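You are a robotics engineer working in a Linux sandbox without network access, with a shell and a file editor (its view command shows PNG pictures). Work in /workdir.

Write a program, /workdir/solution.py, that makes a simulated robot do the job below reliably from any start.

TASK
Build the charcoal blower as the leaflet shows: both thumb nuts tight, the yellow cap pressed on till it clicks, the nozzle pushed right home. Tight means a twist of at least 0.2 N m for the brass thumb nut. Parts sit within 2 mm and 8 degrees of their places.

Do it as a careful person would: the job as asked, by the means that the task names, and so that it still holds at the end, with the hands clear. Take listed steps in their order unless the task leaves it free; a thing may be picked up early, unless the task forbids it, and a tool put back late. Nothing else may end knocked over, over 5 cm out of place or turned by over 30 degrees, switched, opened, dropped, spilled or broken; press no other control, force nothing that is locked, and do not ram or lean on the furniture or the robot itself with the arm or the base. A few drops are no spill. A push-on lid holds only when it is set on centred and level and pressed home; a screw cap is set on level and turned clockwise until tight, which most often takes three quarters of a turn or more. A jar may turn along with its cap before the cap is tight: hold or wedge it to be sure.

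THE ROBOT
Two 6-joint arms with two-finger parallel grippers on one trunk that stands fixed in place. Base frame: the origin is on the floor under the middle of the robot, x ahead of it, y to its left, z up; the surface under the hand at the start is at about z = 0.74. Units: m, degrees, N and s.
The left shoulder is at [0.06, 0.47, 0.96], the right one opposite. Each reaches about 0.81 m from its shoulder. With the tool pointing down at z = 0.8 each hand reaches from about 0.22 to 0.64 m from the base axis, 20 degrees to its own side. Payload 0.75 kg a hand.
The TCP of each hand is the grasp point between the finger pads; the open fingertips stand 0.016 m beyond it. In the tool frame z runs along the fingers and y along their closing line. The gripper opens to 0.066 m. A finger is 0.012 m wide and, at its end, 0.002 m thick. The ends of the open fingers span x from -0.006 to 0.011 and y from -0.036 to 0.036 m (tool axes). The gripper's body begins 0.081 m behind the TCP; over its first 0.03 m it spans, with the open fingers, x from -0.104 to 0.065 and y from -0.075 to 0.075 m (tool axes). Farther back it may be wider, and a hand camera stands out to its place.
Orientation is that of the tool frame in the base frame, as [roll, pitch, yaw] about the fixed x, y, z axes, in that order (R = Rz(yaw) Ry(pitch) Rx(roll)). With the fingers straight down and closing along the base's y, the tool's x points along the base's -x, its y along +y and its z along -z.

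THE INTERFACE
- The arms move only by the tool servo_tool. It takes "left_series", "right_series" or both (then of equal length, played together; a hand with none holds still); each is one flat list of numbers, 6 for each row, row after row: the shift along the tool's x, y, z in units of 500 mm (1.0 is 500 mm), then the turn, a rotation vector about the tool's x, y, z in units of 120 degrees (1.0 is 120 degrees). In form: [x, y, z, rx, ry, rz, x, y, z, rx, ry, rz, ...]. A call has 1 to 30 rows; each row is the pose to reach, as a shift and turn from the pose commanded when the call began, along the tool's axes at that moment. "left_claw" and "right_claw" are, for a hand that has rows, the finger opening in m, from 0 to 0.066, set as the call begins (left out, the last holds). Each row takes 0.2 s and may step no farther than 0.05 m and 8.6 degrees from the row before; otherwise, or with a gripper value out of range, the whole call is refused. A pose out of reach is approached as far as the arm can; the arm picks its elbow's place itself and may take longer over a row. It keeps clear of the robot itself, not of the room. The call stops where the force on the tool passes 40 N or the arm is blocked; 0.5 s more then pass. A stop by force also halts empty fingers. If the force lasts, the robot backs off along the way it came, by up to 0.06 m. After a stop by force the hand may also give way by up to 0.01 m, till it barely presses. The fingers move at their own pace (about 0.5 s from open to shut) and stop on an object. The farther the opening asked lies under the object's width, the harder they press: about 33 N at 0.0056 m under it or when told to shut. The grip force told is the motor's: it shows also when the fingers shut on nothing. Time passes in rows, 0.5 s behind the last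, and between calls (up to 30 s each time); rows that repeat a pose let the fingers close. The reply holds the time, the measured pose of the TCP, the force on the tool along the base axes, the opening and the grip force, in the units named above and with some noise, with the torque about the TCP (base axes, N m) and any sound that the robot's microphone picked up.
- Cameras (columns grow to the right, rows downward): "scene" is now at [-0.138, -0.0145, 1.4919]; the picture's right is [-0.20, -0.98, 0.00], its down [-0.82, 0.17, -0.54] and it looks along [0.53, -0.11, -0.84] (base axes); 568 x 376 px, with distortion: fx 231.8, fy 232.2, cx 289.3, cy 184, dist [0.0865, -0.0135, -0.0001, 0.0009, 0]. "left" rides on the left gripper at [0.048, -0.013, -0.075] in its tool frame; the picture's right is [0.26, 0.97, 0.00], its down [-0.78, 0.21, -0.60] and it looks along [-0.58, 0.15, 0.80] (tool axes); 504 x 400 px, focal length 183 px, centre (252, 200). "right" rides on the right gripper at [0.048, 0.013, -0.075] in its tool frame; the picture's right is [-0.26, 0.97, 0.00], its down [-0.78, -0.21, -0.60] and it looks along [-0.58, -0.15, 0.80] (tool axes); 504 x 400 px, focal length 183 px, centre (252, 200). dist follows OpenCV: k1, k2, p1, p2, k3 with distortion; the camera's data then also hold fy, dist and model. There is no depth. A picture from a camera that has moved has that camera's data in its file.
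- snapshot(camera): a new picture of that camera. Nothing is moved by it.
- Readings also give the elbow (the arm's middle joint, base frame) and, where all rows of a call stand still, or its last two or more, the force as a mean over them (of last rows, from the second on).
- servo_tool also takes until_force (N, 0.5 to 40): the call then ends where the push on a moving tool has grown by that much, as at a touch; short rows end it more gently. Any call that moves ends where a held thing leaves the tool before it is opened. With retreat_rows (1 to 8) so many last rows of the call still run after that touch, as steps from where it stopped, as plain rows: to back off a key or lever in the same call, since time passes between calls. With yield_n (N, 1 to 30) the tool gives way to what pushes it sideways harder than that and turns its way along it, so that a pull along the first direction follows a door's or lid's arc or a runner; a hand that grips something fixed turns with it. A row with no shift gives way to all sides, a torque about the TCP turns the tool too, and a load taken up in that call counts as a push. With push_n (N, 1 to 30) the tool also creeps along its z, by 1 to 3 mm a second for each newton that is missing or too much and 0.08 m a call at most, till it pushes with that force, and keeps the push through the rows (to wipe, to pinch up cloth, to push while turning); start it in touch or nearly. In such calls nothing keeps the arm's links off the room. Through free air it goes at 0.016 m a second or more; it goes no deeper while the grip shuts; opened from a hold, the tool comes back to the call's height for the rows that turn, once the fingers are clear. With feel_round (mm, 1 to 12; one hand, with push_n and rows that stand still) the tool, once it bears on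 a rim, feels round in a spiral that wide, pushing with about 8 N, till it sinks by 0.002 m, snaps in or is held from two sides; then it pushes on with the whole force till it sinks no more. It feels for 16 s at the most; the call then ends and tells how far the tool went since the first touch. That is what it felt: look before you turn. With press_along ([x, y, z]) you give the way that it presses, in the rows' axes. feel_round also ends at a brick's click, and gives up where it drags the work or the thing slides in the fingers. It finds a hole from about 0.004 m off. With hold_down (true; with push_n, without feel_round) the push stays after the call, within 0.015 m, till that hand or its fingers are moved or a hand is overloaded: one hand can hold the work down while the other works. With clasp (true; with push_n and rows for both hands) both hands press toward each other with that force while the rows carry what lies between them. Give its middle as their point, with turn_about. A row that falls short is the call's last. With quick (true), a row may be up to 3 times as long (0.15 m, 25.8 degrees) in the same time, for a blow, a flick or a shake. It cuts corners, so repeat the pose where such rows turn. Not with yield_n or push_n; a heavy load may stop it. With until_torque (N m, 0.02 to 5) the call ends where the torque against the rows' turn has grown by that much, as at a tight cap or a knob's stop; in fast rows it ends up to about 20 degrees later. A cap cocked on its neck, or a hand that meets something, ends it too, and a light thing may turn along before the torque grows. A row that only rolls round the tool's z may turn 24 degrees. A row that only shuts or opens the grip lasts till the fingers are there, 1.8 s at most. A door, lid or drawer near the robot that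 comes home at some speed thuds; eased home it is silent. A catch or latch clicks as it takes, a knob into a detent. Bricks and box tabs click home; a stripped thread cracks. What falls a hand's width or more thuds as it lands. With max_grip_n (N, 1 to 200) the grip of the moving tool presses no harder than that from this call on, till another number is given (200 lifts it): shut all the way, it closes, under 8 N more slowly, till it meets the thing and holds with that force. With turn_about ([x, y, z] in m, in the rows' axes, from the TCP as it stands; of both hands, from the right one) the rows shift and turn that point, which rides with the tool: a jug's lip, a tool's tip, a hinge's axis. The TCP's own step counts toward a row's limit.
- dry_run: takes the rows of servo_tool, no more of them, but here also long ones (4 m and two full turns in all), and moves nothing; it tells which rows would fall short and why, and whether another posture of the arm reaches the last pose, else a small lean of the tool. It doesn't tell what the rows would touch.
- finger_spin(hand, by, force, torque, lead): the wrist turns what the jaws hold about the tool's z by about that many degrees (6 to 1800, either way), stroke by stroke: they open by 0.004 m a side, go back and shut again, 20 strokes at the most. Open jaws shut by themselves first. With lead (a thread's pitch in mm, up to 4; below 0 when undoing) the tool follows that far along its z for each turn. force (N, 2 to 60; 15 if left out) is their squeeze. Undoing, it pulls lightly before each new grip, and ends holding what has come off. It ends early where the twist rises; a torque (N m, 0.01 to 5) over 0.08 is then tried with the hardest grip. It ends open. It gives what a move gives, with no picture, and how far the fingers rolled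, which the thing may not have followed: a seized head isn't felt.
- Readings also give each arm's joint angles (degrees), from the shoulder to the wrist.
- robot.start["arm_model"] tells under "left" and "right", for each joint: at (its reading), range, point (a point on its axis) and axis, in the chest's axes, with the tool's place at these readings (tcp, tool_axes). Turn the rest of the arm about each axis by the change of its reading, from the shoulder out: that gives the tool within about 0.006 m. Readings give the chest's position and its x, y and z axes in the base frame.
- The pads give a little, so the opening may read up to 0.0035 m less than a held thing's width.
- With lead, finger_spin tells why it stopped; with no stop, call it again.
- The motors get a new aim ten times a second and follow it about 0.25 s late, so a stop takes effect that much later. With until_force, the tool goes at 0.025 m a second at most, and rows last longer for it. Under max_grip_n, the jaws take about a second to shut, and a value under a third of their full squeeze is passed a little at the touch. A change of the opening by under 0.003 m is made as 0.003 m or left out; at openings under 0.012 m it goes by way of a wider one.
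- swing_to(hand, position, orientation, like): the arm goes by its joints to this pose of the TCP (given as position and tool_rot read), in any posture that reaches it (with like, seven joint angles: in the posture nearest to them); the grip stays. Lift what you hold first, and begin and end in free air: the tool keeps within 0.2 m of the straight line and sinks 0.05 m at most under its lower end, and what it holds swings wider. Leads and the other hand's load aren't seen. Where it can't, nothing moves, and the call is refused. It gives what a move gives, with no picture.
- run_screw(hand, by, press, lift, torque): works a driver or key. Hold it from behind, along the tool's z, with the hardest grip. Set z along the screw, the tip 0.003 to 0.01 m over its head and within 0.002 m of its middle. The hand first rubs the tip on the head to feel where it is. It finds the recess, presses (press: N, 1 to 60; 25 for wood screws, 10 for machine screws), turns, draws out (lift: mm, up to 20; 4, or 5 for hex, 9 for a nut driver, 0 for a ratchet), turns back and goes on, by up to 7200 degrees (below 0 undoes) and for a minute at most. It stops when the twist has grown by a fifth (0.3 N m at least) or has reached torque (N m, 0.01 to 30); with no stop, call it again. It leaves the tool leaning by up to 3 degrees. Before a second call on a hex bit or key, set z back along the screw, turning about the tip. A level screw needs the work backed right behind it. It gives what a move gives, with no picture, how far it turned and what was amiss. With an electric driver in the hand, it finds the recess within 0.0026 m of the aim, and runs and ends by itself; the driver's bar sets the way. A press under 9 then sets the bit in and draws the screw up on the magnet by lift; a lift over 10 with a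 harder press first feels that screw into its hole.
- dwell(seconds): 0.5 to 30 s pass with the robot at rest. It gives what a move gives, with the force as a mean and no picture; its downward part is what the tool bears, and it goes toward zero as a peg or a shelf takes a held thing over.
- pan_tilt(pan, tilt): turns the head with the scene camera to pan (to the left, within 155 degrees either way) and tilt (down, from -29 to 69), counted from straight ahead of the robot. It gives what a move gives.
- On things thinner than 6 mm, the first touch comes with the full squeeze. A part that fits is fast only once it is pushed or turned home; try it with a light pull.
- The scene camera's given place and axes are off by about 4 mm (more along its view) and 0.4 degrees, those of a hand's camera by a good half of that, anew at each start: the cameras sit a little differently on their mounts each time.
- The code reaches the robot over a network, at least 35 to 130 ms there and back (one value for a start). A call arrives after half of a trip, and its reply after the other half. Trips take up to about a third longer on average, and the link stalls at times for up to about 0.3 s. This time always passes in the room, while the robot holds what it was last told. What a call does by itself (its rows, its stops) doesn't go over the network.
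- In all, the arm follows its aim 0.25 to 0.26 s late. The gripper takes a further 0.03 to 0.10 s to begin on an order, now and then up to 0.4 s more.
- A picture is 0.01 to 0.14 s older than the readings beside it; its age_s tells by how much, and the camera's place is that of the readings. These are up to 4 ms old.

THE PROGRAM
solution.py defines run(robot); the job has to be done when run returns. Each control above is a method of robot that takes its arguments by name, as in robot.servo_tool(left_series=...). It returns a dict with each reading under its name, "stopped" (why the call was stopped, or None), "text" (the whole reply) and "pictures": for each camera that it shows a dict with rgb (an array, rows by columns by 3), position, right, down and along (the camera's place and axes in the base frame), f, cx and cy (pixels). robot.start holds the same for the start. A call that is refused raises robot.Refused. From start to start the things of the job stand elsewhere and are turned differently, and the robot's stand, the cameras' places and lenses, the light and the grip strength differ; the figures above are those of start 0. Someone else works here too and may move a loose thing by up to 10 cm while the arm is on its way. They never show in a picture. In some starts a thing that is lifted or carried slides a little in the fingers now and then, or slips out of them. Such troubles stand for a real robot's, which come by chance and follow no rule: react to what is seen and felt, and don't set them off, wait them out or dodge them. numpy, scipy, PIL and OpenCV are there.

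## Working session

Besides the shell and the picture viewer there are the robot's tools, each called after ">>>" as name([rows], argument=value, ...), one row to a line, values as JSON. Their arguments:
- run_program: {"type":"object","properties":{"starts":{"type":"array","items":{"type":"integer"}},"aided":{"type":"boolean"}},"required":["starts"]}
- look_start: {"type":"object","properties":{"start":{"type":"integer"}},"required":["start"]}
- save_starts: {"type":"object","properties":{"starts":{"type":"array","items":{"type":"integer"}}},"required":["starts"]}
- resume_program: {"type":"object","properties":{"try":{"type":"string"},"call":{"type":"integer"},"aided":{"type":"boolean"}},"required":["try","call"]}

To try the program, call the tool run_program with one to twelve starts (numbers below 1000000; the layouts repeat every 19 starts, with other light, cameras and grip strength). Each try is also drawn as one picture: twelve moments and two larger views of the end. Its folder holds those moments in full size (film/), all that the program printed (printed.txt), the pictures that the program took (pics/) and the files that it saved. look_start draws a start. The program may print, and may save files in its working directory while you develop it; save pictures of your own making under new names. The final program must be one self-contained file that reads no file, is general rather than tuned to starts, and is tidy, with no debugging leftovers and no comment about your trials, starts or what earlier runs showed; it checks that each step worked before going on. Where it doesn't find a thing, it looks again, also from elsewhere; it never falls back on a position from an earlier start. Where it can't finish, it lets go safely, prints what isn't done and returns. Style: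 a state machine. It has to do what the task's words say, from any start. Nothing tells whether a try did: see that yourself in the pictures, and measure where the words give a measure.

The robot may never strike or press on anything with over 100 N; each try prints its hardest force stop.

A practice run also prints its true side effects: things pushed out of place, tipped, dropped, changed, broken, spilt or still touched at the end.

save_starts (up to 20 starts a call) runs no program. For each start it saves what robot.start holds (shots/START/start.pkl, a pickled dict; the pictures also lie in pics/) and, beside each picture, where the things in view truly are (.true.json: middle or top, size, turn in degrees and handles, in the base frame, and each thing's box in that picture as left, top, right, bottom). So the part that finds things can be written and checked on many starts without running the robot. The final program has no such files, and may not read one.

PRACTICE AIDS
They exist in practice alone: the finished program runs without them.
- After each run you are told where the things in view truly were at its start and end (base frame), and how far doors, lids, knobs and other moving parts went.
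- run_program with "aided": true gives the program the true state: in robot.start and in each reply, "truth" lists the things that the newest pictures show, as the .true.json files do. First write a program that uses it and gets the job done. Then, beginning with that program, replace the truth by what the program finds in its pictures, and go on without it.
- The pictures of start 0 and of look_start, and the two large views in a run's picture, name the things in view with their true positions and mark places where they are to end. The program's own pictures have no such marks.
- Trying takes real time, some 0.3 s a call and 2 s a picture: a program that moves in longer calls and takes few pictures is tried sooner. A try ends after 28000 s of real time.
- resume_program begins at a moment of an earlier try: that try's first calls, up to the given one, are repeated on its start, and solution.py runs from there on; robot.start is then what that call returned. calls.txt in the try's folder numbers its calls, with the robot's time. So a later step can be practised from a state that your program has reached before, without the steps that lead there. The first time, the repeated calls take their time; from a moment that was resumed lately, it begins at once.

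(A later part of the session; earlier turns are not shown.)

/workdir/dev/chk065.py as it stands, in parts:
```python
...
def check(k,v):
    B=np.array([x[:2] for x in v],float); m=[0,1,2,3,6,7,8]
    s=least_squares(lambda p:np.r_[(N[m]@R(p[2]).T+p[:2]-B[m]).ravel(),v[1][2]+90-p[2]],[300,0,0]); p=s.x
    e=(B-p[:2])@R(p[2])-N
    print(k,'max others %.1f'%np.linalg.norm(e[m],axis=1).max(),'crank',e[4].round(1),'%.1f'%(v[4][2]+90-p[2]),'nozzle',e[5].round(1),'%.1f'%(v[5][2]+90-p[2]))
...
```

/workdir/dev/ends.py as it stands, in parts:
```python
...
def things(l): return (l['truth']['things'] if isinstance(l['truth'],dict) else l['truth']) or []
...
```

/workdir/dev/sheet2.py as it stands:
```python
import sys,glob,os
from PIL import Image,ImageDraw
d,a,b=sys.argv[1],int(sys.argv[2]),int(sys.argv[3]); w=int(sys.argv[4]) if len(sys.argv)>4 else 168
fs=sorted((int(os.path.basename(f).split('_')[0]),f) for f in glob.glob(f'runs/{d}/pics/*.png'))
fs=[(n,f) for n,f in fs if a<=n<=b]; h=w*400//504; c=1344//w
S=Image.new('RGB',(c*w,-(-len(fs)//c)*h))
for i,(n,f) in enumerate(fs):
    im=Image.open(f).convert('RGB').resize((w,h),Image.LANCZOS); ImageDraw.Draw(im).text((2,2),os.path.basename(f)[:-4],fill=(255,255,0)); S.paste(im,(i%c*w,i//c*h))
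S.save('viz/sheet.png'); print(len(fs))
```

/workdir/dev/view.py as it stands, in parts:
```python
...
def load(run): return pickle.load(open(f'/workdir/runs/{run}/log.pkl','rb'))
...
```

View /workdir/viz/sheet_a.png

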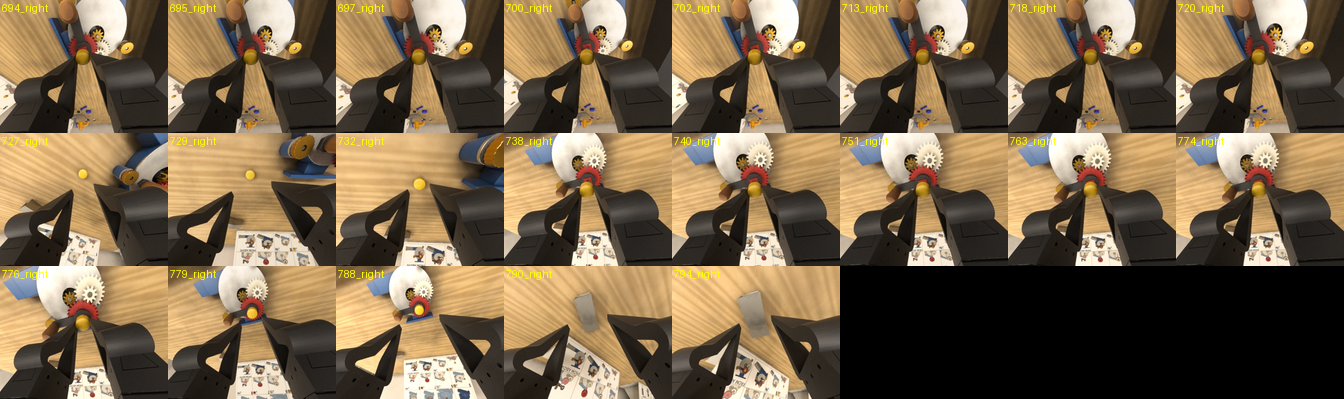

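View /workdir/viz/sheet_b.png

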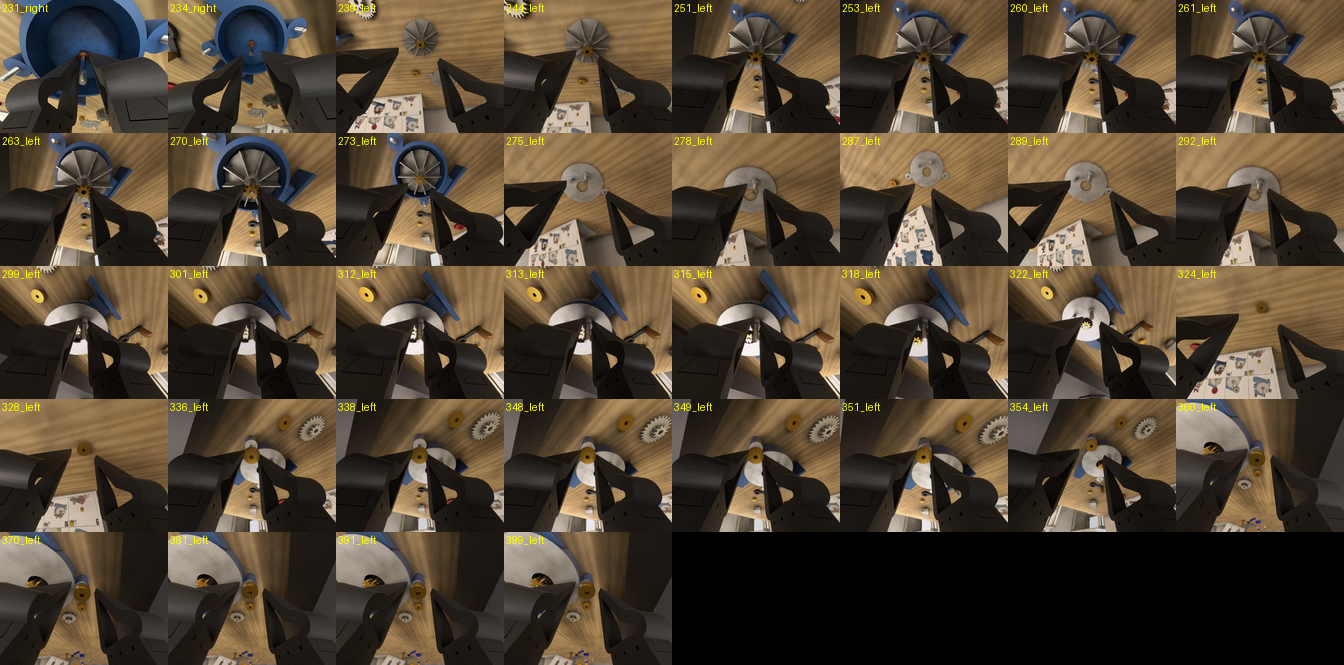

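>>> run_program(starts=[309,310,311,312,313,314,315,316,317,318,319,320], aided=false)

```text
start 309: the program ran to its end; ended at 1291 s after 853 calls; force stops 0; side effects: none; picture: runs/067_start309/film.png
truly, at the start (base frame, m): bronze bush middle [0.57, -0.092, 0.745], turned 54.0 degrees; fan wheel middle [0.426, 0.246, 0.761], turned -30.0 degrees; blower side plate middle [0.61, 0.325, 0.765], turned 10.0 degrees; cream double gear middle [0.337, 0.095, 0.75], turned -6.0 degrees; red crank gear middle [0.641, -0.104, 0.75], turned 28.0 degrees; blower crank middle [0.396, -0.128, 0.761], turned -36.0 degrees; blower nozzle middle [0.574, -0.299, 0.757], turned 143.0 degrees; brass thumb nut middle [0.544, 0.208, 0.747], turned 59.0 degrees; brass thumb nut middle [0.433, 0.066, 0.747], turned -64.0 degrees; yellow crank cap middle [0.426, -0.014, 0.747], turned -153.0 degrees; blue blower case middle [0.587, 0.055, 0.77], turned -90.0 degrees
truly, at the end (base frame, m): fan wheel middle [0.308, 0.001, 0.776], turned -89.0 degrees; blower side plate middle [0.301, -0.007, 0.805], turned -92.0 degrees; cream double gear middle [0.308, 0.034, 0.797], turned -92.0 degrees; red crank gear middle [0.34, 0.013, 0.809], turned -1.0 degrees; blower crank middle [0.34, -0.012, 0.829], turned -91.0 degrees; blower nozzle middle [0.264, -0.128, 0.758], turned -91.0 degrees; brass thumb nut middle [0.249, 0.043, 0.791], turned 5.0 degrees; brass thumb nut middle [0.343, -0.062, 0.791], turned 176.0 degrees; yellow crank cap middle [0.34, 0.013, 0.828], turned -108.0 degrees; blue faucet lever middle [0.478, 0.602, 0.746], turned -140.0 degrees; blue gland nut middle [0.46, 0.69, 0.748], turned -90.0 degrees; black seat ring middle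 [0.55, 0.68, 0.745], turned -90.0 degrees
The blower is built.

start 310: the program ran to its end; ended at 1331 s after 895 calls; force stops 0; side effects: none; picture: runs/067_start310/film.png
truly, at the start (base frame, m): bronze bush middle [0.614, -0.203, 0.745], turned 137.0 degrees; fan wheel middle [0.431, 0.202, 0.761], turned 63.0 degrees; blower side plate middle [0.634, 0.318, 0.765], turned 169.0 degrees; cream double gear middle [0.546, -0.19, 0.75], turned 19.0 degrees; red crank gear middle [0.279, -0.288, 0.75], turned 39.0 degrees; blower crank middle [0.312, -0.159, 0.761], turned 167.0 degrees; blower nozzle middle [0.618, -0.33, 0.757], turned 31.0 degrees; brass thumb nut middle [0.344, 0.072, 0.747], turned 87.0 degrees; brass thumb nut middle [0.415, 0.084, 0.747], turned 106.0 degrees; yellow crank cap middle [0.465, -0.146, 0.747], turned -33.0 degrees; blue blower case middle [0.587, -0.045, 0.77], turned -90.0 degrees
truly, at the end (base frame, m): fan wheel middle [0.304, -0.009, 0.776], turned 27.0 degrees; blower side plate middle [0.299, -0.018, 0.805], turned -83.0 degrees; cream double gear middle [0.3, 0.025, 0.797], turned 97.0 degrees; red crank gear middle [0.335, 0.009, 0.809], turned 97.0 degrees; blower crank middle [0.338, -0.016, 0.829], turned -83.0 degrees; blower nozzle middle [0.282, -0.143, 0.758], turned -81.0 degrees; brass thumb nut middle [0.241, 0.025, 0.791], turned 12.0 degrees; brass thumb nut middle [0.349, -0.066, 0.792], turned 155.0 degrees; yellow crank cap middle [0.335, 0.009, 0.828], turned 21.0 degrees; blue faucet lever middle [0.478, 0.502, 0.746], turned -140.0 degrees; blue gland nut middle [0.46, 0.59, 0.748], turned -90.0 degrees; brass spindle middle [0.57, 0.51, 0.766], turned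 -90.0 degrees; black seat ring middle [0.55, 0.58, 0.745], turned -90.0 degrees
Setback in fetch: the nut has slipped in the fingers.
Setback in fetch: the nut has slipped in the fingers.
Setback in fetch: the nut has slipped in the fingers.
The blower is built.

start 311: the program ran to its end; ended at 1105 s after 698 calls; force stops 0; side effects: none; picture: runs/067_start311/film.png
truly, at the start (base frame, m): bronze bush middle [0.425, 0.067, 0.745], turned -165.0 degrees; fan wheel middle [0.322, 0.206, 0.761], turned 29.0 degrees; blower side plate middle [0.675, 0.372, 0.765], turned -135.0 degrees; cream double gear middle [0.354, -0.021, 0.75], turned -170.0 degrees; red crank gear middle [0.643, -0.354, 0.75], turned -146.0 degrees; blower crank middle [0.515, -0.274, 0.761], turned -35.0 degrees; blower nozzle middle [0.507, -0.19, 0.757], turned 173.0 degrees; brass thumb nut middle [0.475, 0.155, 0.747], turned 39.0 degrees; brass thumb nut middle [0.534, 0.156, 0.747], turned -28.0 degrees; yellow crank cap middle [0.413, -0.133, 0.747], turned -131.0 degrees; blue blower case middle [0.587, 0.005, 0.77], turned -90.0 degrees
truly, at the end (base frame, m): fan wheel middle [0.297, -0.008, 0.776], turned -7.0 degrees; blower side plate middle [0.292, -0.016, 0.805], turned -80.0 degrees; cream double gear middle [0.291, 0.026, 0.797], turned -79.0 degrees; red crank gear middle [0.326, 0.012, 0.809], turned 11.0 degrees; blower crank middle [0.331, -0.013, 0.829], turned -79.0 degrees; blower nozzle middle [0.281, -0.142, 0.758], turned -80.0 degrees; brass thumb nut middle [0.344, -0.062, 0.792], turned 44.0 degrees; brass thumb nut middle [0.231, 0.022, 0.791], turned -56.0 degrees; yellow crank cap middle [0.326, 0.012, 0.828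], turned -151.0 degrees; blue faucet lever middle [0.478, 0.552, 0.746], turned -140.0 degrees; blue gland nut middle [0.46, 0.64, 0.748], turned -90.0 degrees; brass spindle middle [0.57, 0.56, 0.766], turned -90.0 degrees
The blower is built.

start 312: the program ran to its end; ended at 1272 s after 824 calls; force stops 0; side effects: none; picture: runs/067_start312/film.png
truly, at the start (base frame, m): bronze bush middle [0.686, -0.23, 0.745], turned -90.0 degrees; fan wheel middle [0.437, 0.357, 0.761], turned 97.0 degrees; blower side plate middle [0.62, 0.31, 0.765], turned -16.0 degrees; cream double gear middle [0.482, -0.067, 0.75], turned -157.0 degrees; red crank gear middle [0.465, -0.26, 0.75], turned -109.0 degrees; blower crank middle [0.302, -0.008, 0.761], turned -19.0 degrees; blower nozzle middle [0.587, -0.135, 0.757], turned -121.0 degrees; brass thumb nut middle [0.382, 0.184, 0.747], turned -30.0 degrees; brass thumb nut middle [0.45, 0.111, 0.747], turned -69.0 degrees; yellow crank cap middle [0.407, 0.04, 0.747], turned 88.0 degrees; blue blower case middle [0.587, 0.105, 0.77], turned -90.0 degrees
truly, at the end (base frame, m): fan wheel middle [0.299, -0.007, 0.776], turned 60.0 degrees; blower side plate middle [0.295, -0.016, 0.805], turned -84.0 degrees; cream double gear middle [0.296, 0.026, 0.797], turned -84.0 degrees; red crank gear middle [0.331, 0.01, 0.809], turned -84.0 degrees; blower crank middle [0.334, -0.015, 0.829], turned -84.0 degrees; blower nozzle middle [0.274, -0.141, 0.758], turned -83.0 degrees; brass thumb nut middle [0.343, -0.065, 0.792], turned 62.0 degrees; brass thumb nut middle [0.236, 0.027, 0.791], turned 79.0 degrees; yellow crank cap middle [0.331, 0.01, 0.828], turned 48.0 degrees; blue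 faucet lever middle [0.478, 0.652, 0.746], turned -140.0 degrees; blue gland nut middle [0.46, 0.74, 0.748], turned -90.0 degrees; black seat ring middle [0.55, 0.73, 0.745], turned -90.0 degrees
Setback in clear_way: the nut lies elsewhere.
Setback in draw_case: the left arm can't get there.
The blower is built.

start 313: the program ran to its end; ended at 1293 s after 830 calls; force stops 0; side effects: none; picture: runs/067_start313/film.png
truly, at the start (base frame, m): bronze bush middle [0.433, -0.078, 0.745], turned 11.0 degrees; fan wheel middle [0.33, 0.324, 0.761], turned -176.0 degrees; blower side plate middle [0.573, 0.332, 0.765], turned -73.0 degrees; cream double gear middle [0.563, -0.252, 0.75], turned 105.0 degrees; red crank gear middle [0.372, 0.028, 0.75], turned -98.0 degrees; blower crank middle [0.59, -0.06, 0.761], turned 23.0 degrees; blower nozzle middle [0.464, -0.181, 0.757], turned 113.0 degrees; brass thumb nut middle [0.445, 0.203, 0.747], turned -41.0 degrees; brass thumb nut middle [0.37, 0.21, 0.747], turned 68.0 degrees; yellow crank cap middle [0.419, 0.118, 0.747], turned 86.0 degrees; blue blower case middle [0.587, 0.105, 0.77], turned -90.0 degrees
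truly, at the end (base frame, m): fan wheel middle [0.301, -0.015, 0.776], turned 165.0 degrees; blower side plate middle [0.296, -0.024, 0.805], turned -83.0 degrees; cream double gear middle [0.296, 0.018, 0.797], turned 99.0 degrees; red crank gear middle [0.331, 0.002, 0.809], turned 8.0 degrees; blower crank middle [0.335, -0.023, 0.829], turned -81.0 degrees; blower nozzle middle [0.277, -0.149, 0.758], turned -83.0 degrees; brass thumb nut middle [0.345, -0.072, 0.792], turned -7.0 degrees; brass thumb nut middle [0.237, 0.018, 0.791], turned -6.0 degrees; yellow crank cap middle [0.331, 0.002, 0.828], turned 49.0 degrees; blue faucet lever middle [0.478, 0.652, 0.746], turned -140.0 degrees; blue gland nut middle [0.46, 0.74, 0.748], turned -90.0 degrees; brass spindle middle [0.57, 0.66, 0.766], turned -90.0 degrees
Setback in line_up: the fan has slipped in the fingers.
Setback in check: the cream gear isn't in its place.
Setback in fetch: the crank has slipped in the fingers.
The blower is built.

start 314: the program ran to its end; ended at 1274 s after 854 calls; force stops 0; side effects: none; picture: runs/067_start314/film.png
truly, at the start (base frame, m): bronze bush middle [0.448, 0.227, 0.745], turned 169.0 degrees; fan wheel middle [0.358, 0.256, 0.761], turned 83.0 degrees; blower side plate middle [0.581, 0.224, 0.765], turned 70.0 degrees; cream double gear middle [0.366, -0.127, 0.75], turned 84.0 degrees; red crank gear middle [0.399, -0.215, 0.75], turned 44.0 degrees; blower crank middle [0.45, -0.02, 0.761], turned 74.0 degrees; blower nozzle middle [0.584, -0.233, 0.757], turned 59.0 degrees; brass thumb nut middle [0.447, 0.058, 0.747], turned 59.0 degrees; brass thumb nut middle [0.454, 0.141, 0.747], turned 29.0 degrees; yellow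 crank cap middle [0.462, -0.115, 0.747], turned 91.0 degrees; blue blower case middle [0.587, -0.045, 0.77], turned -90.0 degrees; blue faucet lever middle [0.478, 0.502, 0.746], turned -140.0 degrees
truly, at the end (base frame, m): fan wheel middle [0.299, -0.014, 0.776], turned 52.0 degrees; blower side plate middle [0.293, -0.023, 0.805], turned -90.0 degrees; cream double gear middle [0.299, 0.019, 0.797], turned 90.0 degrees; red crank gear middle [0.331, -0.001, 0.809], turned 90.0 degrees; blower crank middle [0.331, -0.027, 0.829], turned -90.0 degrees; blower nozzle middle [0.258, -0.144, 0.758], turned -91.0 degrees; brass thumb nut middle [0.335, -0.077, 0.791], turned 66.0 degrees; brass thumb nut middle [0.24, 0.027, 0.791], turned -41.0 degrees; yellow crank cap middle [0.331, -0.001, 0.828], turned 136.0 degrees; blue faucet lever middle [0.478, 0.502, 0.746], turned -140.0 degrees; blue gland nut middle [0.46, 0.59, 0.748], turned -90.0 degrees; brass spindle middle [0.57, 0.51, 0.766], turned -90.0 degrees; black seat ring middle [0.55, 0.58, 0.745], turned -90.0 degrees
The blower is built.

start 315: the program ran to its end; ended at 1325 s after 907 calls; force stops 0; side effects: none; picture: runs/067_start315/film.png
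truly, at the start (base frame, m): bronze bush middle [0.454, 0.013, 0.745], turned -171.0 degrees; fan wheel middle [0.389, 0.229, 0.761], turned -60.0 degrees; blower side plate middle [0.571, 0.379, 0.765], turned 83.0 degrees; cream double gear middle [0.565, -0.093, 0.75], turned -149.0 degrees; red crank gear middle [0.45, -0.338, 0.75], turned -49.0 degrees; blower crank middle [0.401, -0.215, 0.761], turned 98.0 degrees; blower nozzle middle [0.628, -0.244, 0.757], turned 50.0 degrees; brass thumb nut middle [0.504, 0.212, 0.747], turned 158.0 degrees; brass thumb nut middle [0.476, 0.075, 0.747], turned -87.0 degrees; yellow crank cap middle [0.46, 0.121, 0.747], turned -23.0 degrees; blue blower case middle [0.587, 0.055, 0.77], turned -90.0 degrees
truly, at the end (base frame, m): fan wheel middle [0.31, -0.004, 0.776], turned -86.0 degrees; blower side plate middle [0.305, -0.013, 0.805], turned -85.0 degrees; cream double gear middle [0.307, 0.029, 0.797], turned -85.0 degrees; red crank gear middle [0.341, 0.012, 0.809], turned 4.0 degrees; blower crank middle [0.343, -0.013, 0.829], turned -86.0 degrees; blower nozzle middle [0.282, -0.137, 0.758], turned -85.0 degrees; brass thumb nut middle [0.353, -0.063, 0.791], turned 40.0 degrees; brass thumb nut middle [0.248, 0.032, 0.791], turned 169.0 degrees; yellow crank cap middle [0.341, 0.012, 0.828], turned -63.0 degrees; blue faucet lever middle [0.478, 0.602, 0.746], turned -140.0 degrees; blue gland nut middle [0.46, 0.69, 0.748], turned -90.0 degrees; black seat ring middle [0.55, 0.68, 0.745], turned -90.0 degrees
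Setback in enter: the nut doesn't go on.
The blower is built.

start 316: the program ran to its end; ended at 1526 s after 1085 calls; force stops 0; side effects: none; picture: runs/067_start316/film.png
truly, at the start (base frame, m): bronze bush middle [0.413, -0.135, 0.745], turned 35.0 degrees; fan wheel middle [0.417, 0.247, 0.761], turned -106.0 degrees; blower side plate middle [0.622, 0.321, 0.765], turned -50.0 degrees; cream double gear middle [0.363, 0.053, 0.75], turned 92.0 degrees; red crank gear middle [0.506, -0.313, 0.75], turned -161.0 degrees; blower crank middle [0.602, -0.173, 0.761], turned -55.0 degrees; blower nozzle middle [0.651, -0.353, 0.757], turned 3.0 degrees; brass thumb nut middle [0.432, 0.128, 0.747], turned -100.0 degrees; brass thumb nut middle [0.461, -0.053, 0.747], turned -132.0 degrees; yellow crank cap middle [0.51, -0.139, 0.747], turned 93.0 degrees; blue blower case middle [0.587, 0.005, 0.77], turned -90.0 degrees
truly, at the end (base frame, m): fan wheel middle [0.296, 0.001, 0.776], turned -156.0 degrees; blower side plate middle [0.29, -0.008, 0.805], turned -86.0 degrees; cream double gear middle [0.293, 0.034, 0.797], turned 94.0 degrees; red crank gear middle [0.327, 0.016, 0.809], turned -86.0 degrees; blower crank middle [0.329, -0.009, 0.829], turned -85.0 degrees; blower nozzle middle [0.266, -0.132, 0.758], turned -86.0 degrees; brass thumb nut middle [0.234, 0.037, 0.791], turned 179.0 degrees; brass thumb nut middle [0.337, -0.058, 0.792], turned -160.0 degrees; yellow crank cap middle [0.327, 0.016, 0.828], turned 67.0 degrees; blue faucet lever middle [0.478, 0.552, 0.746], turned -140.0 degrees; blue gland nut middle [0.46, 0.64, 0.748], turned -90.0 degrees; brass spindle middle [0.57, 0.56, 0.766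], turned -90.0 degrees
Setback in line_up: the fan has slipped in the fingers.
Setback in line_up: the crank doesn't show in the fingers.
The blower is built.

start 317: the program ran to its end; ended at 1209 s after 807 calls; force stops 0; side effects: none; picture: runs/067_start317/film.png
truly, at the start (base frame, m): bronze bush middle [0.461, -0.238, 0.745], turned -63.0 degrees; fan wheel middle [0.389, 0.351, 0.761], turned -63.0 degrees; blower side plate middle [0.58, 0.332, 0.765], turned 83.0 degrees; cream double gear middle [0.463, 0.098, 0.75], turned 178.0 degrees; red crank gear middle [0.466, -0.165, 0.75], turned 110.0 degrees; blower crank middle [0.586, -0.276, 0.761], turned 98.0 degrees; blower nozzle middle [0.594, -0.125, 0.757], turned -141.0 degrees; brass thumb nut middle [0.434, 0.182, 0.747], turned -58.0 degrees; brass thumb nut middle [0.492, 0.223, 0.747], turned -24.0 degrees; yellow crank cap middle [0.377, -0.045, 0.747], turned 175.0 degrees; blue blower case middle [0.587, 0.055, 0.77], turned -90.0 degrees
truly, at the end (base frame, m): fan wheel middle [0.313, -0.003, 0.776], turned -119.0 degrees; blower side plate middle [0.308, -0.012, 0.805], turned -84.0 degrees; cream double gear middle [0.31, 0.031, 0.797], turned 96.0 degrees; red crank gear middle [0.344, 0.014, 0.809], turned 97.0 degrees; blower crank middle [0.347, -0.011, 0.829], turned -83.0 degrees; blower nozzle middle [0.287, -0.136, 0.758], turned -84.0 degrees; brass thumb nut middle [0.25, 0.032, 0.791], turned -177.0 degrees; brass thumb nut middle [0.356, -0.061, 0.791], turned -108.0 degrees; yellow crank cap middle [0.344, 0.014, 0.829], turned -133.0 degrees; blue faucet lever middle [0.478, 0.602, 0.746], turned -140.0 degrees; blue gland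 nut middle [0.46, 0.69, 0.748], turned -90.0 degrees; brass spindle middle [0.57, 0.61, 0.766], turned -90.0 degrees; black seat ring middle [0.55, 0.68, 0.745], turned -90.0 degrees
Setback in enter: the nut doesn't go on.
The blower is built.

start 318: the program ran to its end; ended at 1281 s after 846 calls; force stops 0; side effects: none; picture: runs/067_start318/film.png
truly, at the start (base frame, m): bronze bush middle [0.361, 0.112, 0.745], turned 92.0 degrees; fan wheel middle [0.32, 0.214, 0.761], turned -133.0 degrees; blower side plate middle [0.592, 0.309, 0.765], turned -19.0 degrees; cream double gear middle [0.522, -0.368, 0.75], turned 94.0 degrees; red crank gear middle [0.287, -0.112, 0.75], turned 175.0 degrees; blower crank middle [0.766, -0.278, 0.761], turned 7.0 degrees; blower nozzle middle [0.65, -0.293, 0.757], turned 127.0 degrees; brass thumb nut middle [0.412, 0.011, 0.747], turned 41.0 degrees; brass thumb nut middle [0.324, 0.017, 0.747], turned -146.0 degrees; yellow crank cap middle [0.434, -0.104, 0.747], turned -104.0 degrees; blue blower case middle [0.587, -0.045, 0.77], turned -90.0 degrees
truly, at the end (base frame, m): fan wheel middle [0.302, -0.017, 0.776], turned -161.0 degrees; blower side plate middle [0.296, -0.025, 0.805], turned -89.0 degrees; cream double gear middle [0.302, 0.017, 0.797], turned 91.0 degrees; red crank gear middle [0.334, -0.003, 0.809], turned -178.0 degrees; blower crank middle [0.335, -0.028, 0.829], turned -88.0 degrees; blower nozzle middle [0.263, -0.147, 0.758], turned -90.0 degrees; brass thumb nut middle [0.242, 0.024, 0.791], turned -22.0 degrees; brass thumb nut middle [0.339, -0.079, 0.791], turned 126.0 degrees; yellow crank cap middle [0.334, -0.003, 0.828], turned -58.0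 degrees; blue faucet lever middle [0.478, 0.502, 0.746], turned -140.0 degrees; blue gland nut middle [0.46, 0.59, 0.748], turned -90.0 degrees; brass spindle middle [0.57, 0.51, 0.766], turned -90.0 degrees; black seat ring middle [0.55, 0.58, 0.745], turned -90.0 degrees
Setback in fetch: the cream gear lies elsewhere.
The blower is built.

start 319: the program ran to its end; ended at 1147 s after 731 calls; force stops 0; side effects: none; picture: runs/067_start319/film.png
truly, at the start (base frame, m): bronze bush middle [0.476, -0.293, 0.745], turned -140.0 degrees; fan wheel middle [0.504, 0.239, 0.761], turned -146.0 degrees; blower side plate middle [0.668, 0.257, 0.765], turned 8.0 degrees; cream double gear middle [0.358, -0.229, 0.75], turned -92.0 degrees; red crank gear middle [0.318, -0.11, 0.75], turned 113.0 degrees; blower crank middle [0.538, -0.372, 0.761], turned -131.0 degrees; blower nozzle middle [0.623, -0.227, 0.757], turned -110.0 degrees; brass thumb nut middle [0.408, 0.079, 0.747], turned 116.0 degrees; brass thumb nut middle [0.525, 0.105, 0.747], turned -169.0 degrees; yellow crank cap middle [0.45, -0.033, 0.747], turned 148.0 degrees; blue blower case middle [0.587, -0.045, 0.77], turned -90.0 degrees
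truly, at the end (base frame, m): fan wheel middle [0.303, -0.009, 0.776], turned 161.0 degrees; blower side plate middle [0.297, -0.016, 0.805], turned -92.0 degrees; cream double gear middle [0.305, 0.025, 0.797], turned -93.0 degrees; red crank gear middle [0.337, 0.004, 0.809], turned 178.0 degrees; blower crank middle [0.336, -0.021, 0.829], turned -92.0 degrees; blower nozzle middle [0.26, -0.137, 0.758], turned -92.0 degrees; brass thumb nut middle [0.338, -0.072, 0.791], turned 82.0 degrees; brass thumb nut middle [0.245, 0.034, 0.791], turned 47.0 degrees; yellow crank cap middle [0.336, 0.004, 0.828], turned 144.0 degrees; blue faucet lever middle [0.478, 0.502, 0.746], turned -140.0 degrees; blue gland nut middle [0.46, 0.59, 0.748], turned -90.0 degrees; brass spindle middle [0.57, 0.51, 0.766], turned -90.0 degrees; black seat ring middle [0.55, 0.58, 0.745], turned -90.0 degrees
The blower is built.

start 320: the program ran to its end; ended at 1150 s after 787 calls; force stops 0; side effects: none; picture: runs/067_start320/film.png
truly, at the start (base frame, m): bronze bush middle [0.469, 0.099, 0.745], turned 71.0 degrees; fan wheel middle [0.459, 0.257, 0.761], turned 83.0 degrees; blower side plate middle [0.642, 0.231, 0.765], turned -99.0 degrees; cream double gear middle [0.443, -0.258, 0.75], turned -172.0 degrees; red crank gear middle [0.432, -0.01, 0.75], turned 122.0 degrees; blower crank middle [0.487, -0.115, 0.761], turned -45.0 degrees; blower nozzle middle [0.567, -0.271, 0.757], turned -131.0 degrees; brass thumb nut middle [0.402, 0.117, 0.747], turned -62.0 degrees; brass thumb nut middle [0.299, 0.11, 0.747], turned 66.0 degrees; yellow crank cap middle [0.357, 0.015, 0.747], turned -7.0 degrees; blue blower case middle [0.587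, 0.055, 0.77], turned -90.0 degrees
truly, at the end (base frame, m): fan wheel middle [0.321, 0.0, 0.776], turned 62.0 degrees; blower side plate middle [0.316, -0.009, 0.805], turned -81.0 degrees; cream double gear middle [0.316, 0.033, 0.797], turned -82.0 degrees; red crank gear middle [0.351, 0.018, 0.809], turned -170.0 degrees; blower crank middle [0.355, -0.007, 0.829], turned -81.0 degrees; blower nozzle middle [0.302, -0.135, 0.758], turned -81.0 degrees; brass thumb nut middle [0.256, 0.031, 0.791], turned -118.0 degrees; brass thumb nut middle [0.367, -0.056, 0.792], turned -25.0 degrees; yellow crank cap middle [0.351, 0.018, 0.828], turned -44.0 degrees; blue faucet lever middle [0.478, 0.602, 0.746], turned -140.0 degrees; blue gland nut middle [0.46, 0.69, 0.748], turned -90.0 degrees; brass spindle middle [0.57, 0.61, 0.766], turned -90.0 degrees; black seat ring middle [0.55, 0.68, 0.745], turned -90.0 degrees
The blower is built.
```

```bash
cd /workdir && cat > dev/chk067.py <<'E'
from chk065 import check
D={309:[(308,1),(301,-7,-92),(308,34),(340,13),(340,-12,-91),(264,-128,-91),(249,43),(343,-62),(340,13)],
310:[(304,-9),(299,-18,-83),(300,25),(335,9),(338,-16,-83),(282,-143,-81),(241,25),(349,-66),(335,9)],
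311:[(297,-8),(292,-16,-80),(291,26),(326,12),(331,-13,-79),(281,-142,-80),(231,22),(344,-62),(326,12)],
312:[(299,-7),(295,-16,-84),(296,26),(331,10),(334,-15,-84),(274,-141,-83),(236,27),(343,-65),(331,10)],
313:[(301,-15),(296,-24,-83),(296,18),(331,2),(335,-23,-81),(277,-149,-83),(237,18),(345,-72),(331,2)],
314:[(299,-14),(293,-23,-90),(299,19),(331,-1),(331,-27,-90),(258,-144,-91),(240,27),(335,-77),(331,-1)],
315:[(310,-4),(305,-13,-85),(307,29),(341,12),(343,-13,-86),(282,-137,-85),(248,32),(353,-63),(341,12)],
316:[(296,1),(290,-8,-86),(293,34),(327,16),(329,-9,-85),(266,-132,-86),(234,37),(337,-58),(327,16)],
317:[(313,-3),(308,-12,-84),(310,31),(344,14),(347,-11,-83),(287,-136,-84),(250,32),(356,-61),(344,14)],
318:[(302,-17),(296,-25,-89),(302,17),(334,-3),(335,-28,-88),(263,-147,-90),(242,24),(339,-79),(334,-3)],
319:[(303,-9),(297,-16,-92),(305,25),(337,4),(336,-21,-92),(260,-137,-92),(245,34),(338,-72),(336,4)],
320:[(321,0),(316,-9,-81),(316,33),(351,18),(355,-7,-81),(302,-135,-81),(256,31),(367,-56),(351,18)]}
for k,v in D.items(): check(k,v)
E
cd dev && python3 chk067.py; cd ..; python3 dev/sheet2.py 067_start310 300 660 134
```

```text
309 max others 1.1 crank [ 0.4 -0.6] 0.5 nozzle [ 0.  -0.5] 0.5
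310 max others 1.0 crank [-0.  -0.1] -0.0 nozzle [ 1.5 -1.4] 2.0
311 max others 0.4 crank [ 0.3 -0.4] 0.7 nozzle [ 0.6 -0.5] -0.3
312 max others 0.9 crank [ 0.7 -0.2] -0.2 nozzle [ 0. -1.] 0.8
313 max others 0.8 crank [ 0.6 -0.7] 1.8 nozzle [-0.1 -0.5] -0.2
314 max others 0.9 crank [-0.2 -1.1] 0.4 nozzle [ 0.2 -0.6] -0.6
315 max others 0.8 crank [-0.6 -0.4] -1.0 nozzle [ 0.5 -0.6] 0.0
316 max others 0.9 crank [ 0.  -0.7] 0.9 nozzle [ 0.9 -0.9] -0.1
317 max others 0.9 crank [ 0.4 -0.3] 1.2 nozzle [ 0.7 -0.6] 0.2
318 max others 0.6 crank [ 0.6 -0.2] 1.6 nozzle [ 0.4 -0.7] -0.4
319 max others 0.7 crank [ 0.6 -0.1] -0.1 nozzle [ 1.1 -0.6] -0.1
320 max others 0.7 crank [ 0.1 -0.7] 0.2 nozzle [ 0.7 -1. ] 0.2
52
```

View /workdir/viz/sheet.png

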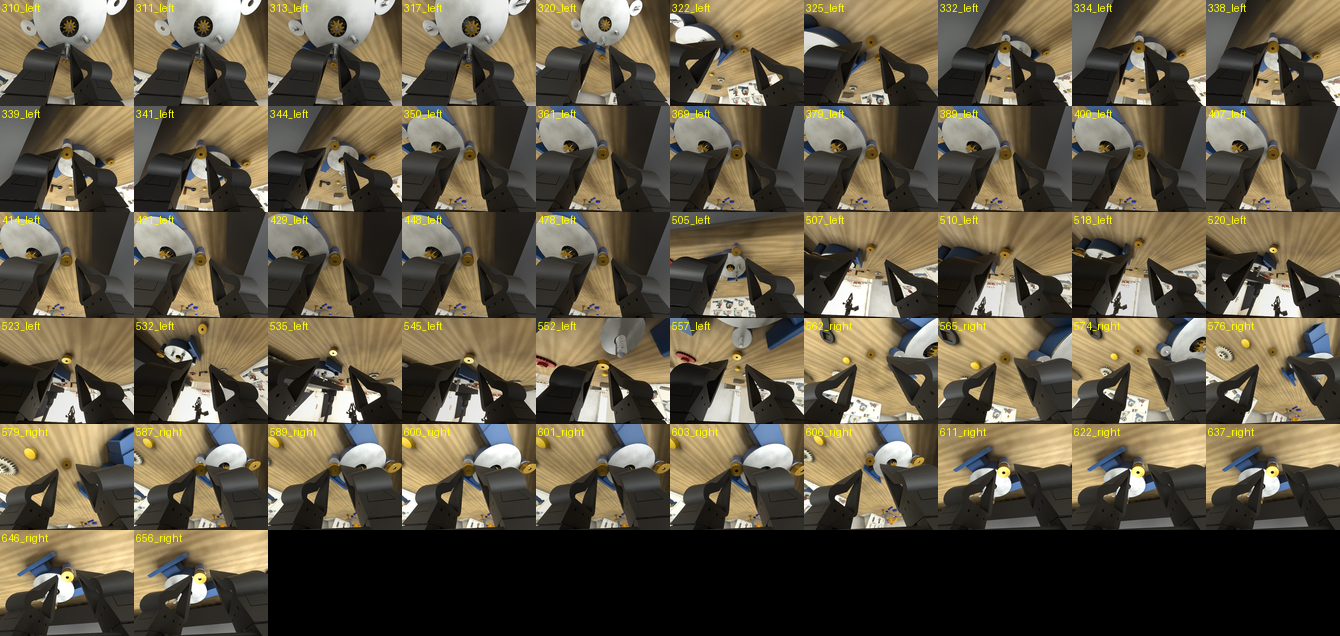

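```bash
cd /workdir/dev && python3 ends.py 062 063 2>&1 | head -30; python3 - <<'E'
import pickle,glob
d=sorted(glob.glob('/workdir/runs/062*'))[0]
L=pickle.load(open(d+'/log.pkl','rb'))['looks']
from ends import things
for t in things(L[-1]):
    if 'nozzle' in t['name'] or 'case' in t['name']: print(t)
E
```

```text
254 [ 0.4 -0.5] yaw 0.3 tilt 3 res 0.5 z 0.758
262 [-0.7 -0.8] yaw 0.3 tilt 3 res 0.7 z 0.758
263 [ 0.3 -1. ] yaw 0.1 tilt 3 res 0.6 z 0.758
264 [ 0.2 -0.7] yaw 0.1 tilt 3 res 0.5 z 0.758
265 [ 1.  -1.1] yaw -0.1 tilt 3 res 0.4 z 0.758
266 [ 0.2 -1.3] yaw 0.0 tilt 3 res 0.7 z 0.758
267 [ 0.8 -0.6] yaw 0.2 tilt 3 res 0.9 z 0.758
268 [-0.7 -0.1] yaw -0.7 tilt 3 res 0.8 z 0.758
269 [ 0.6 -0.9] yaw -0.0 tilt 3 res 0.8 z 0.758
270 [ 0.7 -0.9] yaw -0.2 tilt 3 res 0.9 z 0.758
271 [-0.3 -0.1] yaw -0.0 tilt 3 res 0.9 z 0.758
272 [ 0.4 -0.5] yaw -0.2 tilt 3 res 0.7 z 0.758
273 [-0.1 -1.2] yaw 0.3 tilt 3 res 0.7 z 0.758
274 [ 0.4 -1. ] yaw 0.2 tilt 3 res 0.8 z 0.758
275 [ 0.5 -0.9] yaw 0.3 tilt 3 res 0.9 z 0.758
276 [-0.5 -1.3] yaw 0.0 tilt 3 res 0.8 z 0.758
277 [ 0.1 -1.3] yaw 0.5 tilt 3 res 0.5 z 0.758
278 [ 1. -1.] yaw 0.9 tilt 3 res 0.4 z 0.758
279 [161.5   2.2] yaw -30.3 tilt 90 res 0.8 z 0.760
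280 [-0.2 -0.5] yaw -0.0 tilt 3 res 0.9 z 0.758
281 [ 0.5 -0.3] yaw 0.2 tilt 3 res 0.9 z 0.758
282 [ 0.8 -1.3] yaw 0.7 tilt 3 res 0.4 z 0.758
283 [ 0.2 -0.5] yaw 0.0 tilt 3 res 0.7 z 0.758
284 [ 0.6 -0.4] yaw 0.1 tilt 3 res 0.5 z 0.758
{'name': 'blower nozzle', 'centre': [0.279, -0.143, 0.758], 'size': [0.088, 0.044, 0.035], 'yaw': -80.0, 'tilt': 3, 'foot_top_z': [0.739, 0.778]}
{'name': 'blue blower case', 'centre': [0.307, -0.032, 0.77], 'size': [0.17, 0.158, 0.06], 'yaw': -80.0, 'tilt': 0, 'foot_top_z': [0.74, 0.8]}
```

```bash
cd /workdir && ls dev dev/old | tr '\n' ' '; echo; ls runs | sed 's/_start.*//' | uniq -c | awk '{printf "%s(%s) ",$2,$1}'; echo; grep -il "nozzle" runs/0[0-3]*/printed.txt | tr '\n' ' '
```

```text
dev: arm0.py b.sh ba.py backlash.py brief.py cal_011_start0.pkl cal_011_start6.pkl calib.py calls.py cams_cap.pkl cams_cream.pkl cams_nozzle.pkl cams_nut.pkl cams_plate.pkl case_ba.pkl chk065.py chk066.py chk067.py colours.py drop.py drop2.py ends.py final_ctx10a.py final_ctx11a.py fing.py fing2.py ident.py kin.py layouts.py lib.py m_case.py m_parts.py mfit.py mk.py moves.py multi.py nuts.py nuts2.py offs.py old part.sh rect.py replay.py sheet2.py show.py slips.py strokes.py sub.py t_att.py t_begin.py t_case.py t_close.py t_crank.py t_crank2.py t_disc.py t_look.py t_mount.py t_mount2.py t_noz.py t_plan.py t_rum.py t_sup.py t_tips.py tail.py texts.py tmp.py try.py view.py why.py x_fresh.py x_step.py  dev/old: 30_fit.py solution_motion.py src_ctx10 src_ctx3 src_ctx4 src_ctx5 src_ctx6 src_ctx7 src_ctx8 src_ctx9 
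002(1) 003(1) 004(1) 005(1) 006(1) 007(1) 008(3) 009(1) 010(1) 011(4) 012(1) 013(1) 014(1) 015(1) 016(1) 017(1) 018(1) 019(1) 020(1) 021(6) 022(1) 023(1) 024(1) 025(1) 026(1) 027(1) 028(1) 029(1) 030(1) 031(1) 032(1) 033(1) 034(1) 035(4) 036(8) 037(12) 038(1) 039(1) 040(12) 041(1) 042(1) 043(1) 044(12) 045(12) 046(1) 047(12) 048(1) 049(1) 050(12) 051(12) 052(1) 053(1) 054(1) 055(1) 056(12) 057(1) 058(12) 059(12) 060(1) 061(1) 062(12) 063(12) 064(1) 065(12) 066(12) 067(12) 
runs/004_start4/printed.txt 
```

```bash
cd /workdir && for r in runs/02[2-9]* runs/03[0-4]* runs/038* runs/039* runs/04[1-3]* runs/046* runs/04[89]*; do n=$(wc -l < $r/calls.txt); p=$(wc -l < $r/printed.txt); echo "$r calls $n printed $p: $(tail -n 40 $r/solution.py | grep -ci 'nozzle\|noz')"; done
```

```text
runs/022_start13 calls 585 printed 0: 1
runs/023_start13 calls 616 printed 0: 1
runs/024_start13 calls 634 printed 0: 7
runs/025_start13 calls 669 printed 0: 8
runs/026_start13 calls 690 printed 0: 5
runs/027_start13 calls 693 printed 0: 6
runs/028_start13 calls 669 printed 0: 7
runs/029_start13 calls 717 printed 0: 4
runs/030_start13 calls 667 printed 0: 3
runs/031_start13 calls 667 printed 0: 3
runs/032_start100 calls 835 printed 0: 0
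runs/033_start100 calls 302 printed 0: 0
runs/034_start100 calls 348 printed 0: 0
runs/038_start121 calls 598 printed 0: 1
runs/039_start121 calls 791 printed 0: 1
runs/041_start135 calls 839 printed 0: 1
runs/042_start124 calls 811 printed 0: 1
runs/043_start124 calls 634 printed 0: 1
runs/046_start151 calls 451 printed 0: 1
runs/048_start170 calls 880 printed 0: 1
runs/049_start170 calls 730 printed 0: 1
```

```bash
cd /workdir && for r in 026 027 029; do echo "=== $r"; diff runs/032_start100/solution.py runs/${r}_start13/solution.py >/dev/null; tail -n 32 runs/${r}_start13/solution.py | cut -c1-200; ls runs/${r}_start13; done 2>&1 | head -130
```

```text
=== 026
def run(robot):
    Dev.out=open('out.txt','w'); Dev.looks=[]; Dev.checks=[]; Dev.calls=[]; Dev.n=0; spy=Spy(robot); Dev.truth=robot.start.get('truth'); t0=time.time(); install()
    globals()['print']=lambda *a,**k: __import__('builtins').print(*a,**k) if 'file' in k else say('>>',*a)
    if RESUME: Dev.n,data=pickle.loads(zlib.decompress(base64.b64decode(RESUME))); job=loads(data,spy)
    else: job=Job(spy)
    Dev.job=job
    try:
        if 'experiment' in globals(): experiment(job)
        while job.state:
            Dev.checks.append((Dev.n,job.state,dumps(job))); say('==',job.state,f't={Dev.clock:.0f}')
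            job.advance()
    except Exception: say(traceback.format_exc()[-1200:])
    Dev.checks.append((Dev.n,'end',dumps(job)))
    say('done real',round(time.time()-t0),'sim',round(Dev.clock),'looks',len(Dev.looks))
    pickle.dump(dict(looks=Dev.looks,checks=Dev.checks,calls=Dev.calls),open('log.pkl','wb'))

RESUME=b'eJy0u3VYVdu3N063tHRId0ijrrlJ6VZUkBYEpFNUUgQDJUVAUQQEpJWONTci0iUgSEoKiIDSEvLjnHP39973vt/3vuc8z/tbf/DsvddgzjE/Y4w1coURGcQQqFnfx8cLI3p84zjen1cMvkNSDKGup31SVJKJSHhScJJwDIm9o5uLo1OSM14MidpfH//zJrG
def ck(job,name):
    Dev.checks.append((Dev.n,name,dumps(job))); say('==',name)
def rel():
    TP={k:T for k,T,tl in true_poses(Dev.truth)}
    if 'case' in TP and 'nozzle' in TP:
        d=inverse(TP['case'])@TP['nozzle']; return np.r_[d[:3,3]*1000,yaw_of(d)], [t['tilt'] for t in Dev.truth['things'] if 'nozzle' in t['name']] if isinstance(Dev.truth,dict) else [t['tilt'] for t 
def experiment(job):
    nozzle=job.parts['nozzle']; case=job.case; L,R=job.rig.arms; arm=R
    C=case.world.copy(); N=nozzle.local.copy()
    at=lambda y: C@level(-0.04,y*MM,0.002,-90)@inverse(N)
    def show(tag):
        job.rig.call('snapshot',camera='right'); say(tag,rel(), (inverse(C)@arm.pose@N)[:3,3]*1000,arm.force)
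    for y in(-90,-87,-85,-84,-90,-100,-90,-85,-82,-80,-90,-100,-90,-85,-78,-74,-85,-95,-105):
        arm.play([arm.aim(arm.q)]*0+[arm.command]) if 0 else None
        arm.go(at(y),pace=0.002); show(y)
calls.txt
film
film.png
log.pkl
out.txt
pics
printed.txt
solution.py
=== 027
RESUME=b'eJy0u3VYVdu3N063tHRId0ijrrlJ6VZUkBYEpFNUUgQDJUVAUQQEpJWONTci0iUgSEoKiIDSEvLjnHP39973vt/3vuc8z/tbf/DsvddgzjE/Y4w1coURGcQQqFnfx8cLI3p84zjen1cMvkNSDKGup31SVJKJSHhScJJwDIm9o5uLo1OSM14MidpfH//zJrG
def ck(job,name):
    Dev.checks.append((Dev.n,name,dumps(job))); say('==',name)
def rel():
    TP={k:T for k,T,tl in true_poses(Dev.truth)}
    if 'case' in TP and 'nozzle' in TP:
        d=inverse(TP['case'])@TP['nozzle']; return np.r_[d[:3,3]*1000,yaw_of(d)], [t['tilt'] for t in Dev.truth['things'] if 'nozzle' in t['name']] if isinstance(Dev.truth,dict) else [t['tilt'] for t 
def experiment(job):
    nozzle=job.parts['nozzle']; case=job.case; L,R=job.rig.arms; arm=R
    C=case.world.copy(); N=nozzle.local.copy()
    at=lambda y: C@level(-0.04,y*MM,0.002,-90)@inverse(N)
    def show(tag):
        job.rig.call('snapshot',camera='right'); say(tag,rel(), (inverse(C)@arm.pose@N)[:3,3]*1000,arm.force,L.force)
    TIP=np.array([4.3,0,14.6])*MM
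    spot=apply(case.world,np.array([-38,15,42.8])*MM)
    T=pose(spot,pointing_down(heading(spot-L.shoulder),25))@pose(-TIP)
    job.travel(L,backed_off(T,0.06),claw=OPEN,alone=False); job.look(L)
    L.grip(0.0)
    L.go(backed_off(T,0.012),pace=0.012); job.look(L)
    L.settle(backed_off(T,0.003),TIP,within=1.5*MM)
    C=case.world.copy(); N=nozzle.local.copy()
    arm.go(at(-85),pace=0.002); show('home')
    for f in(5,12,20,27,33):
        L.push(T,TIP,-UP*f); say(f,L.force,(apply(L.pose,TIP)-spot)*1000)
    ck(job,'held')
    way=C[:3,1]
    with arm.in_touch():
        for f in(4,8,12,16,20,24,28,32):
            arm.push(at(-85),PAD,way*f); show(f)
    show('relaxed')
    for y in(-90,-100):
        arm.go(at(y),pace=0.002); show(y)
calls.txt
film
film.png
log.pkl
out.txt
pics
printed.txt
solution.py
=== 029
    pickle.dump(dict(looks=Dev.looks,checks=Dev.checks,calls=Dev.calls),open('log.pkl','wb'))

RESUME=b'eJy0u3VYldu3L063dIuASrdICbxzUdJdIiLSJZ0qoISAQQsCCtKhItIl71yUIqEiUlICiiBIS4P82Huf9T3nfs+59+79PPe3/uBZa72DOcf8jDHmyBVGpJdKoHLpHj5eGFGqORPen69YfPuUWEJtL7uU6BQjwfCU0BSBWBI7R3dXR6cUF7xYEpW/3v7nQ2I
def ck(job,name):
    Dev.checks.append((Dev.n,name,dumps(job))); say('==',name)
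def rel():
    TP={k:T for k,T,tl in true_poses(Dev.truth)}
    if 'case' in TP and 'nozzle' in TP:
        d=inverse(TP['case'])@TP['nozzle']; return np.r_[d[:3,3]*1000,yaw_of(d)], [t['tilt'] for t in Dev.truth['things'] if 'nozzle' in t['name']] if isinstance(Dev.truth,dict) else [t['tilt'] for t 
def experiment(job):
    nozzle=job.parts['nozzle']; case=job.case; L,R=job.rig.arms; arm=R
    HEEL=np.array([-0.3,0,14.6])*MM
    def show(tag):
        job.rig.call('snapshot',camera='right'); say(tag,rel(), (apply(inverse(C),apply(R.pose,HEEL))*1000).round(1),(apply(inverse(C),apply(L.pose,HEEL))*1000).round(1),R.force,L.force)
    TL=lambda y,z=0.022: case.world@pose((-0.041,y,z),pointing_down(-90,28))@pose(-HEEL)
    TR_=lambda y,z=0.008: case.world@pose((-0.040,y,z),pointing_down(90,20.1))@pose(-HEEL)
    job.travel(R,TR_(-0.185,0.04),claw=0.02,alone=False); job.look(R)
    R.go(TR_(-0.178),pace=0.01); job.look(R)
    job.travel(L,TL(0.075,0.08),claw=OPEN,alone=False); job.look(L)
    L.grip(0.0)
    L.go(TL(0.07),pace=0.012); job.look(L)
    L.settle(TL(0.06),HEEL,within=1.5*MM)
    C=case.world.copy(); way=C[:3,1]
    L.go(TL(0.05),pace=0.003); R.go(TR_(-0.173),pace=0.003); show('touch')
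    ck(job,'both')
    tl,tr=TL(0.05),TR_(-0.173)
    for f in(4,8,12,16,20,24,28,31,34):
        L.push(tl,HEEL,-way*(f-2)); R.push(tr,HEEL,way*f); show(f)
    for f in(28,22,16,10,4,0):
        R.push(tr,HEEL,way*f); L.push(tl,HEEL,-way*f)
    show('relaxed')
    R.go(TR_(-0.185),pace=0.004); show('off')
calls.txt
film
film.png
log.pkl
out.txt
pics
printed.txt
solution.py
```

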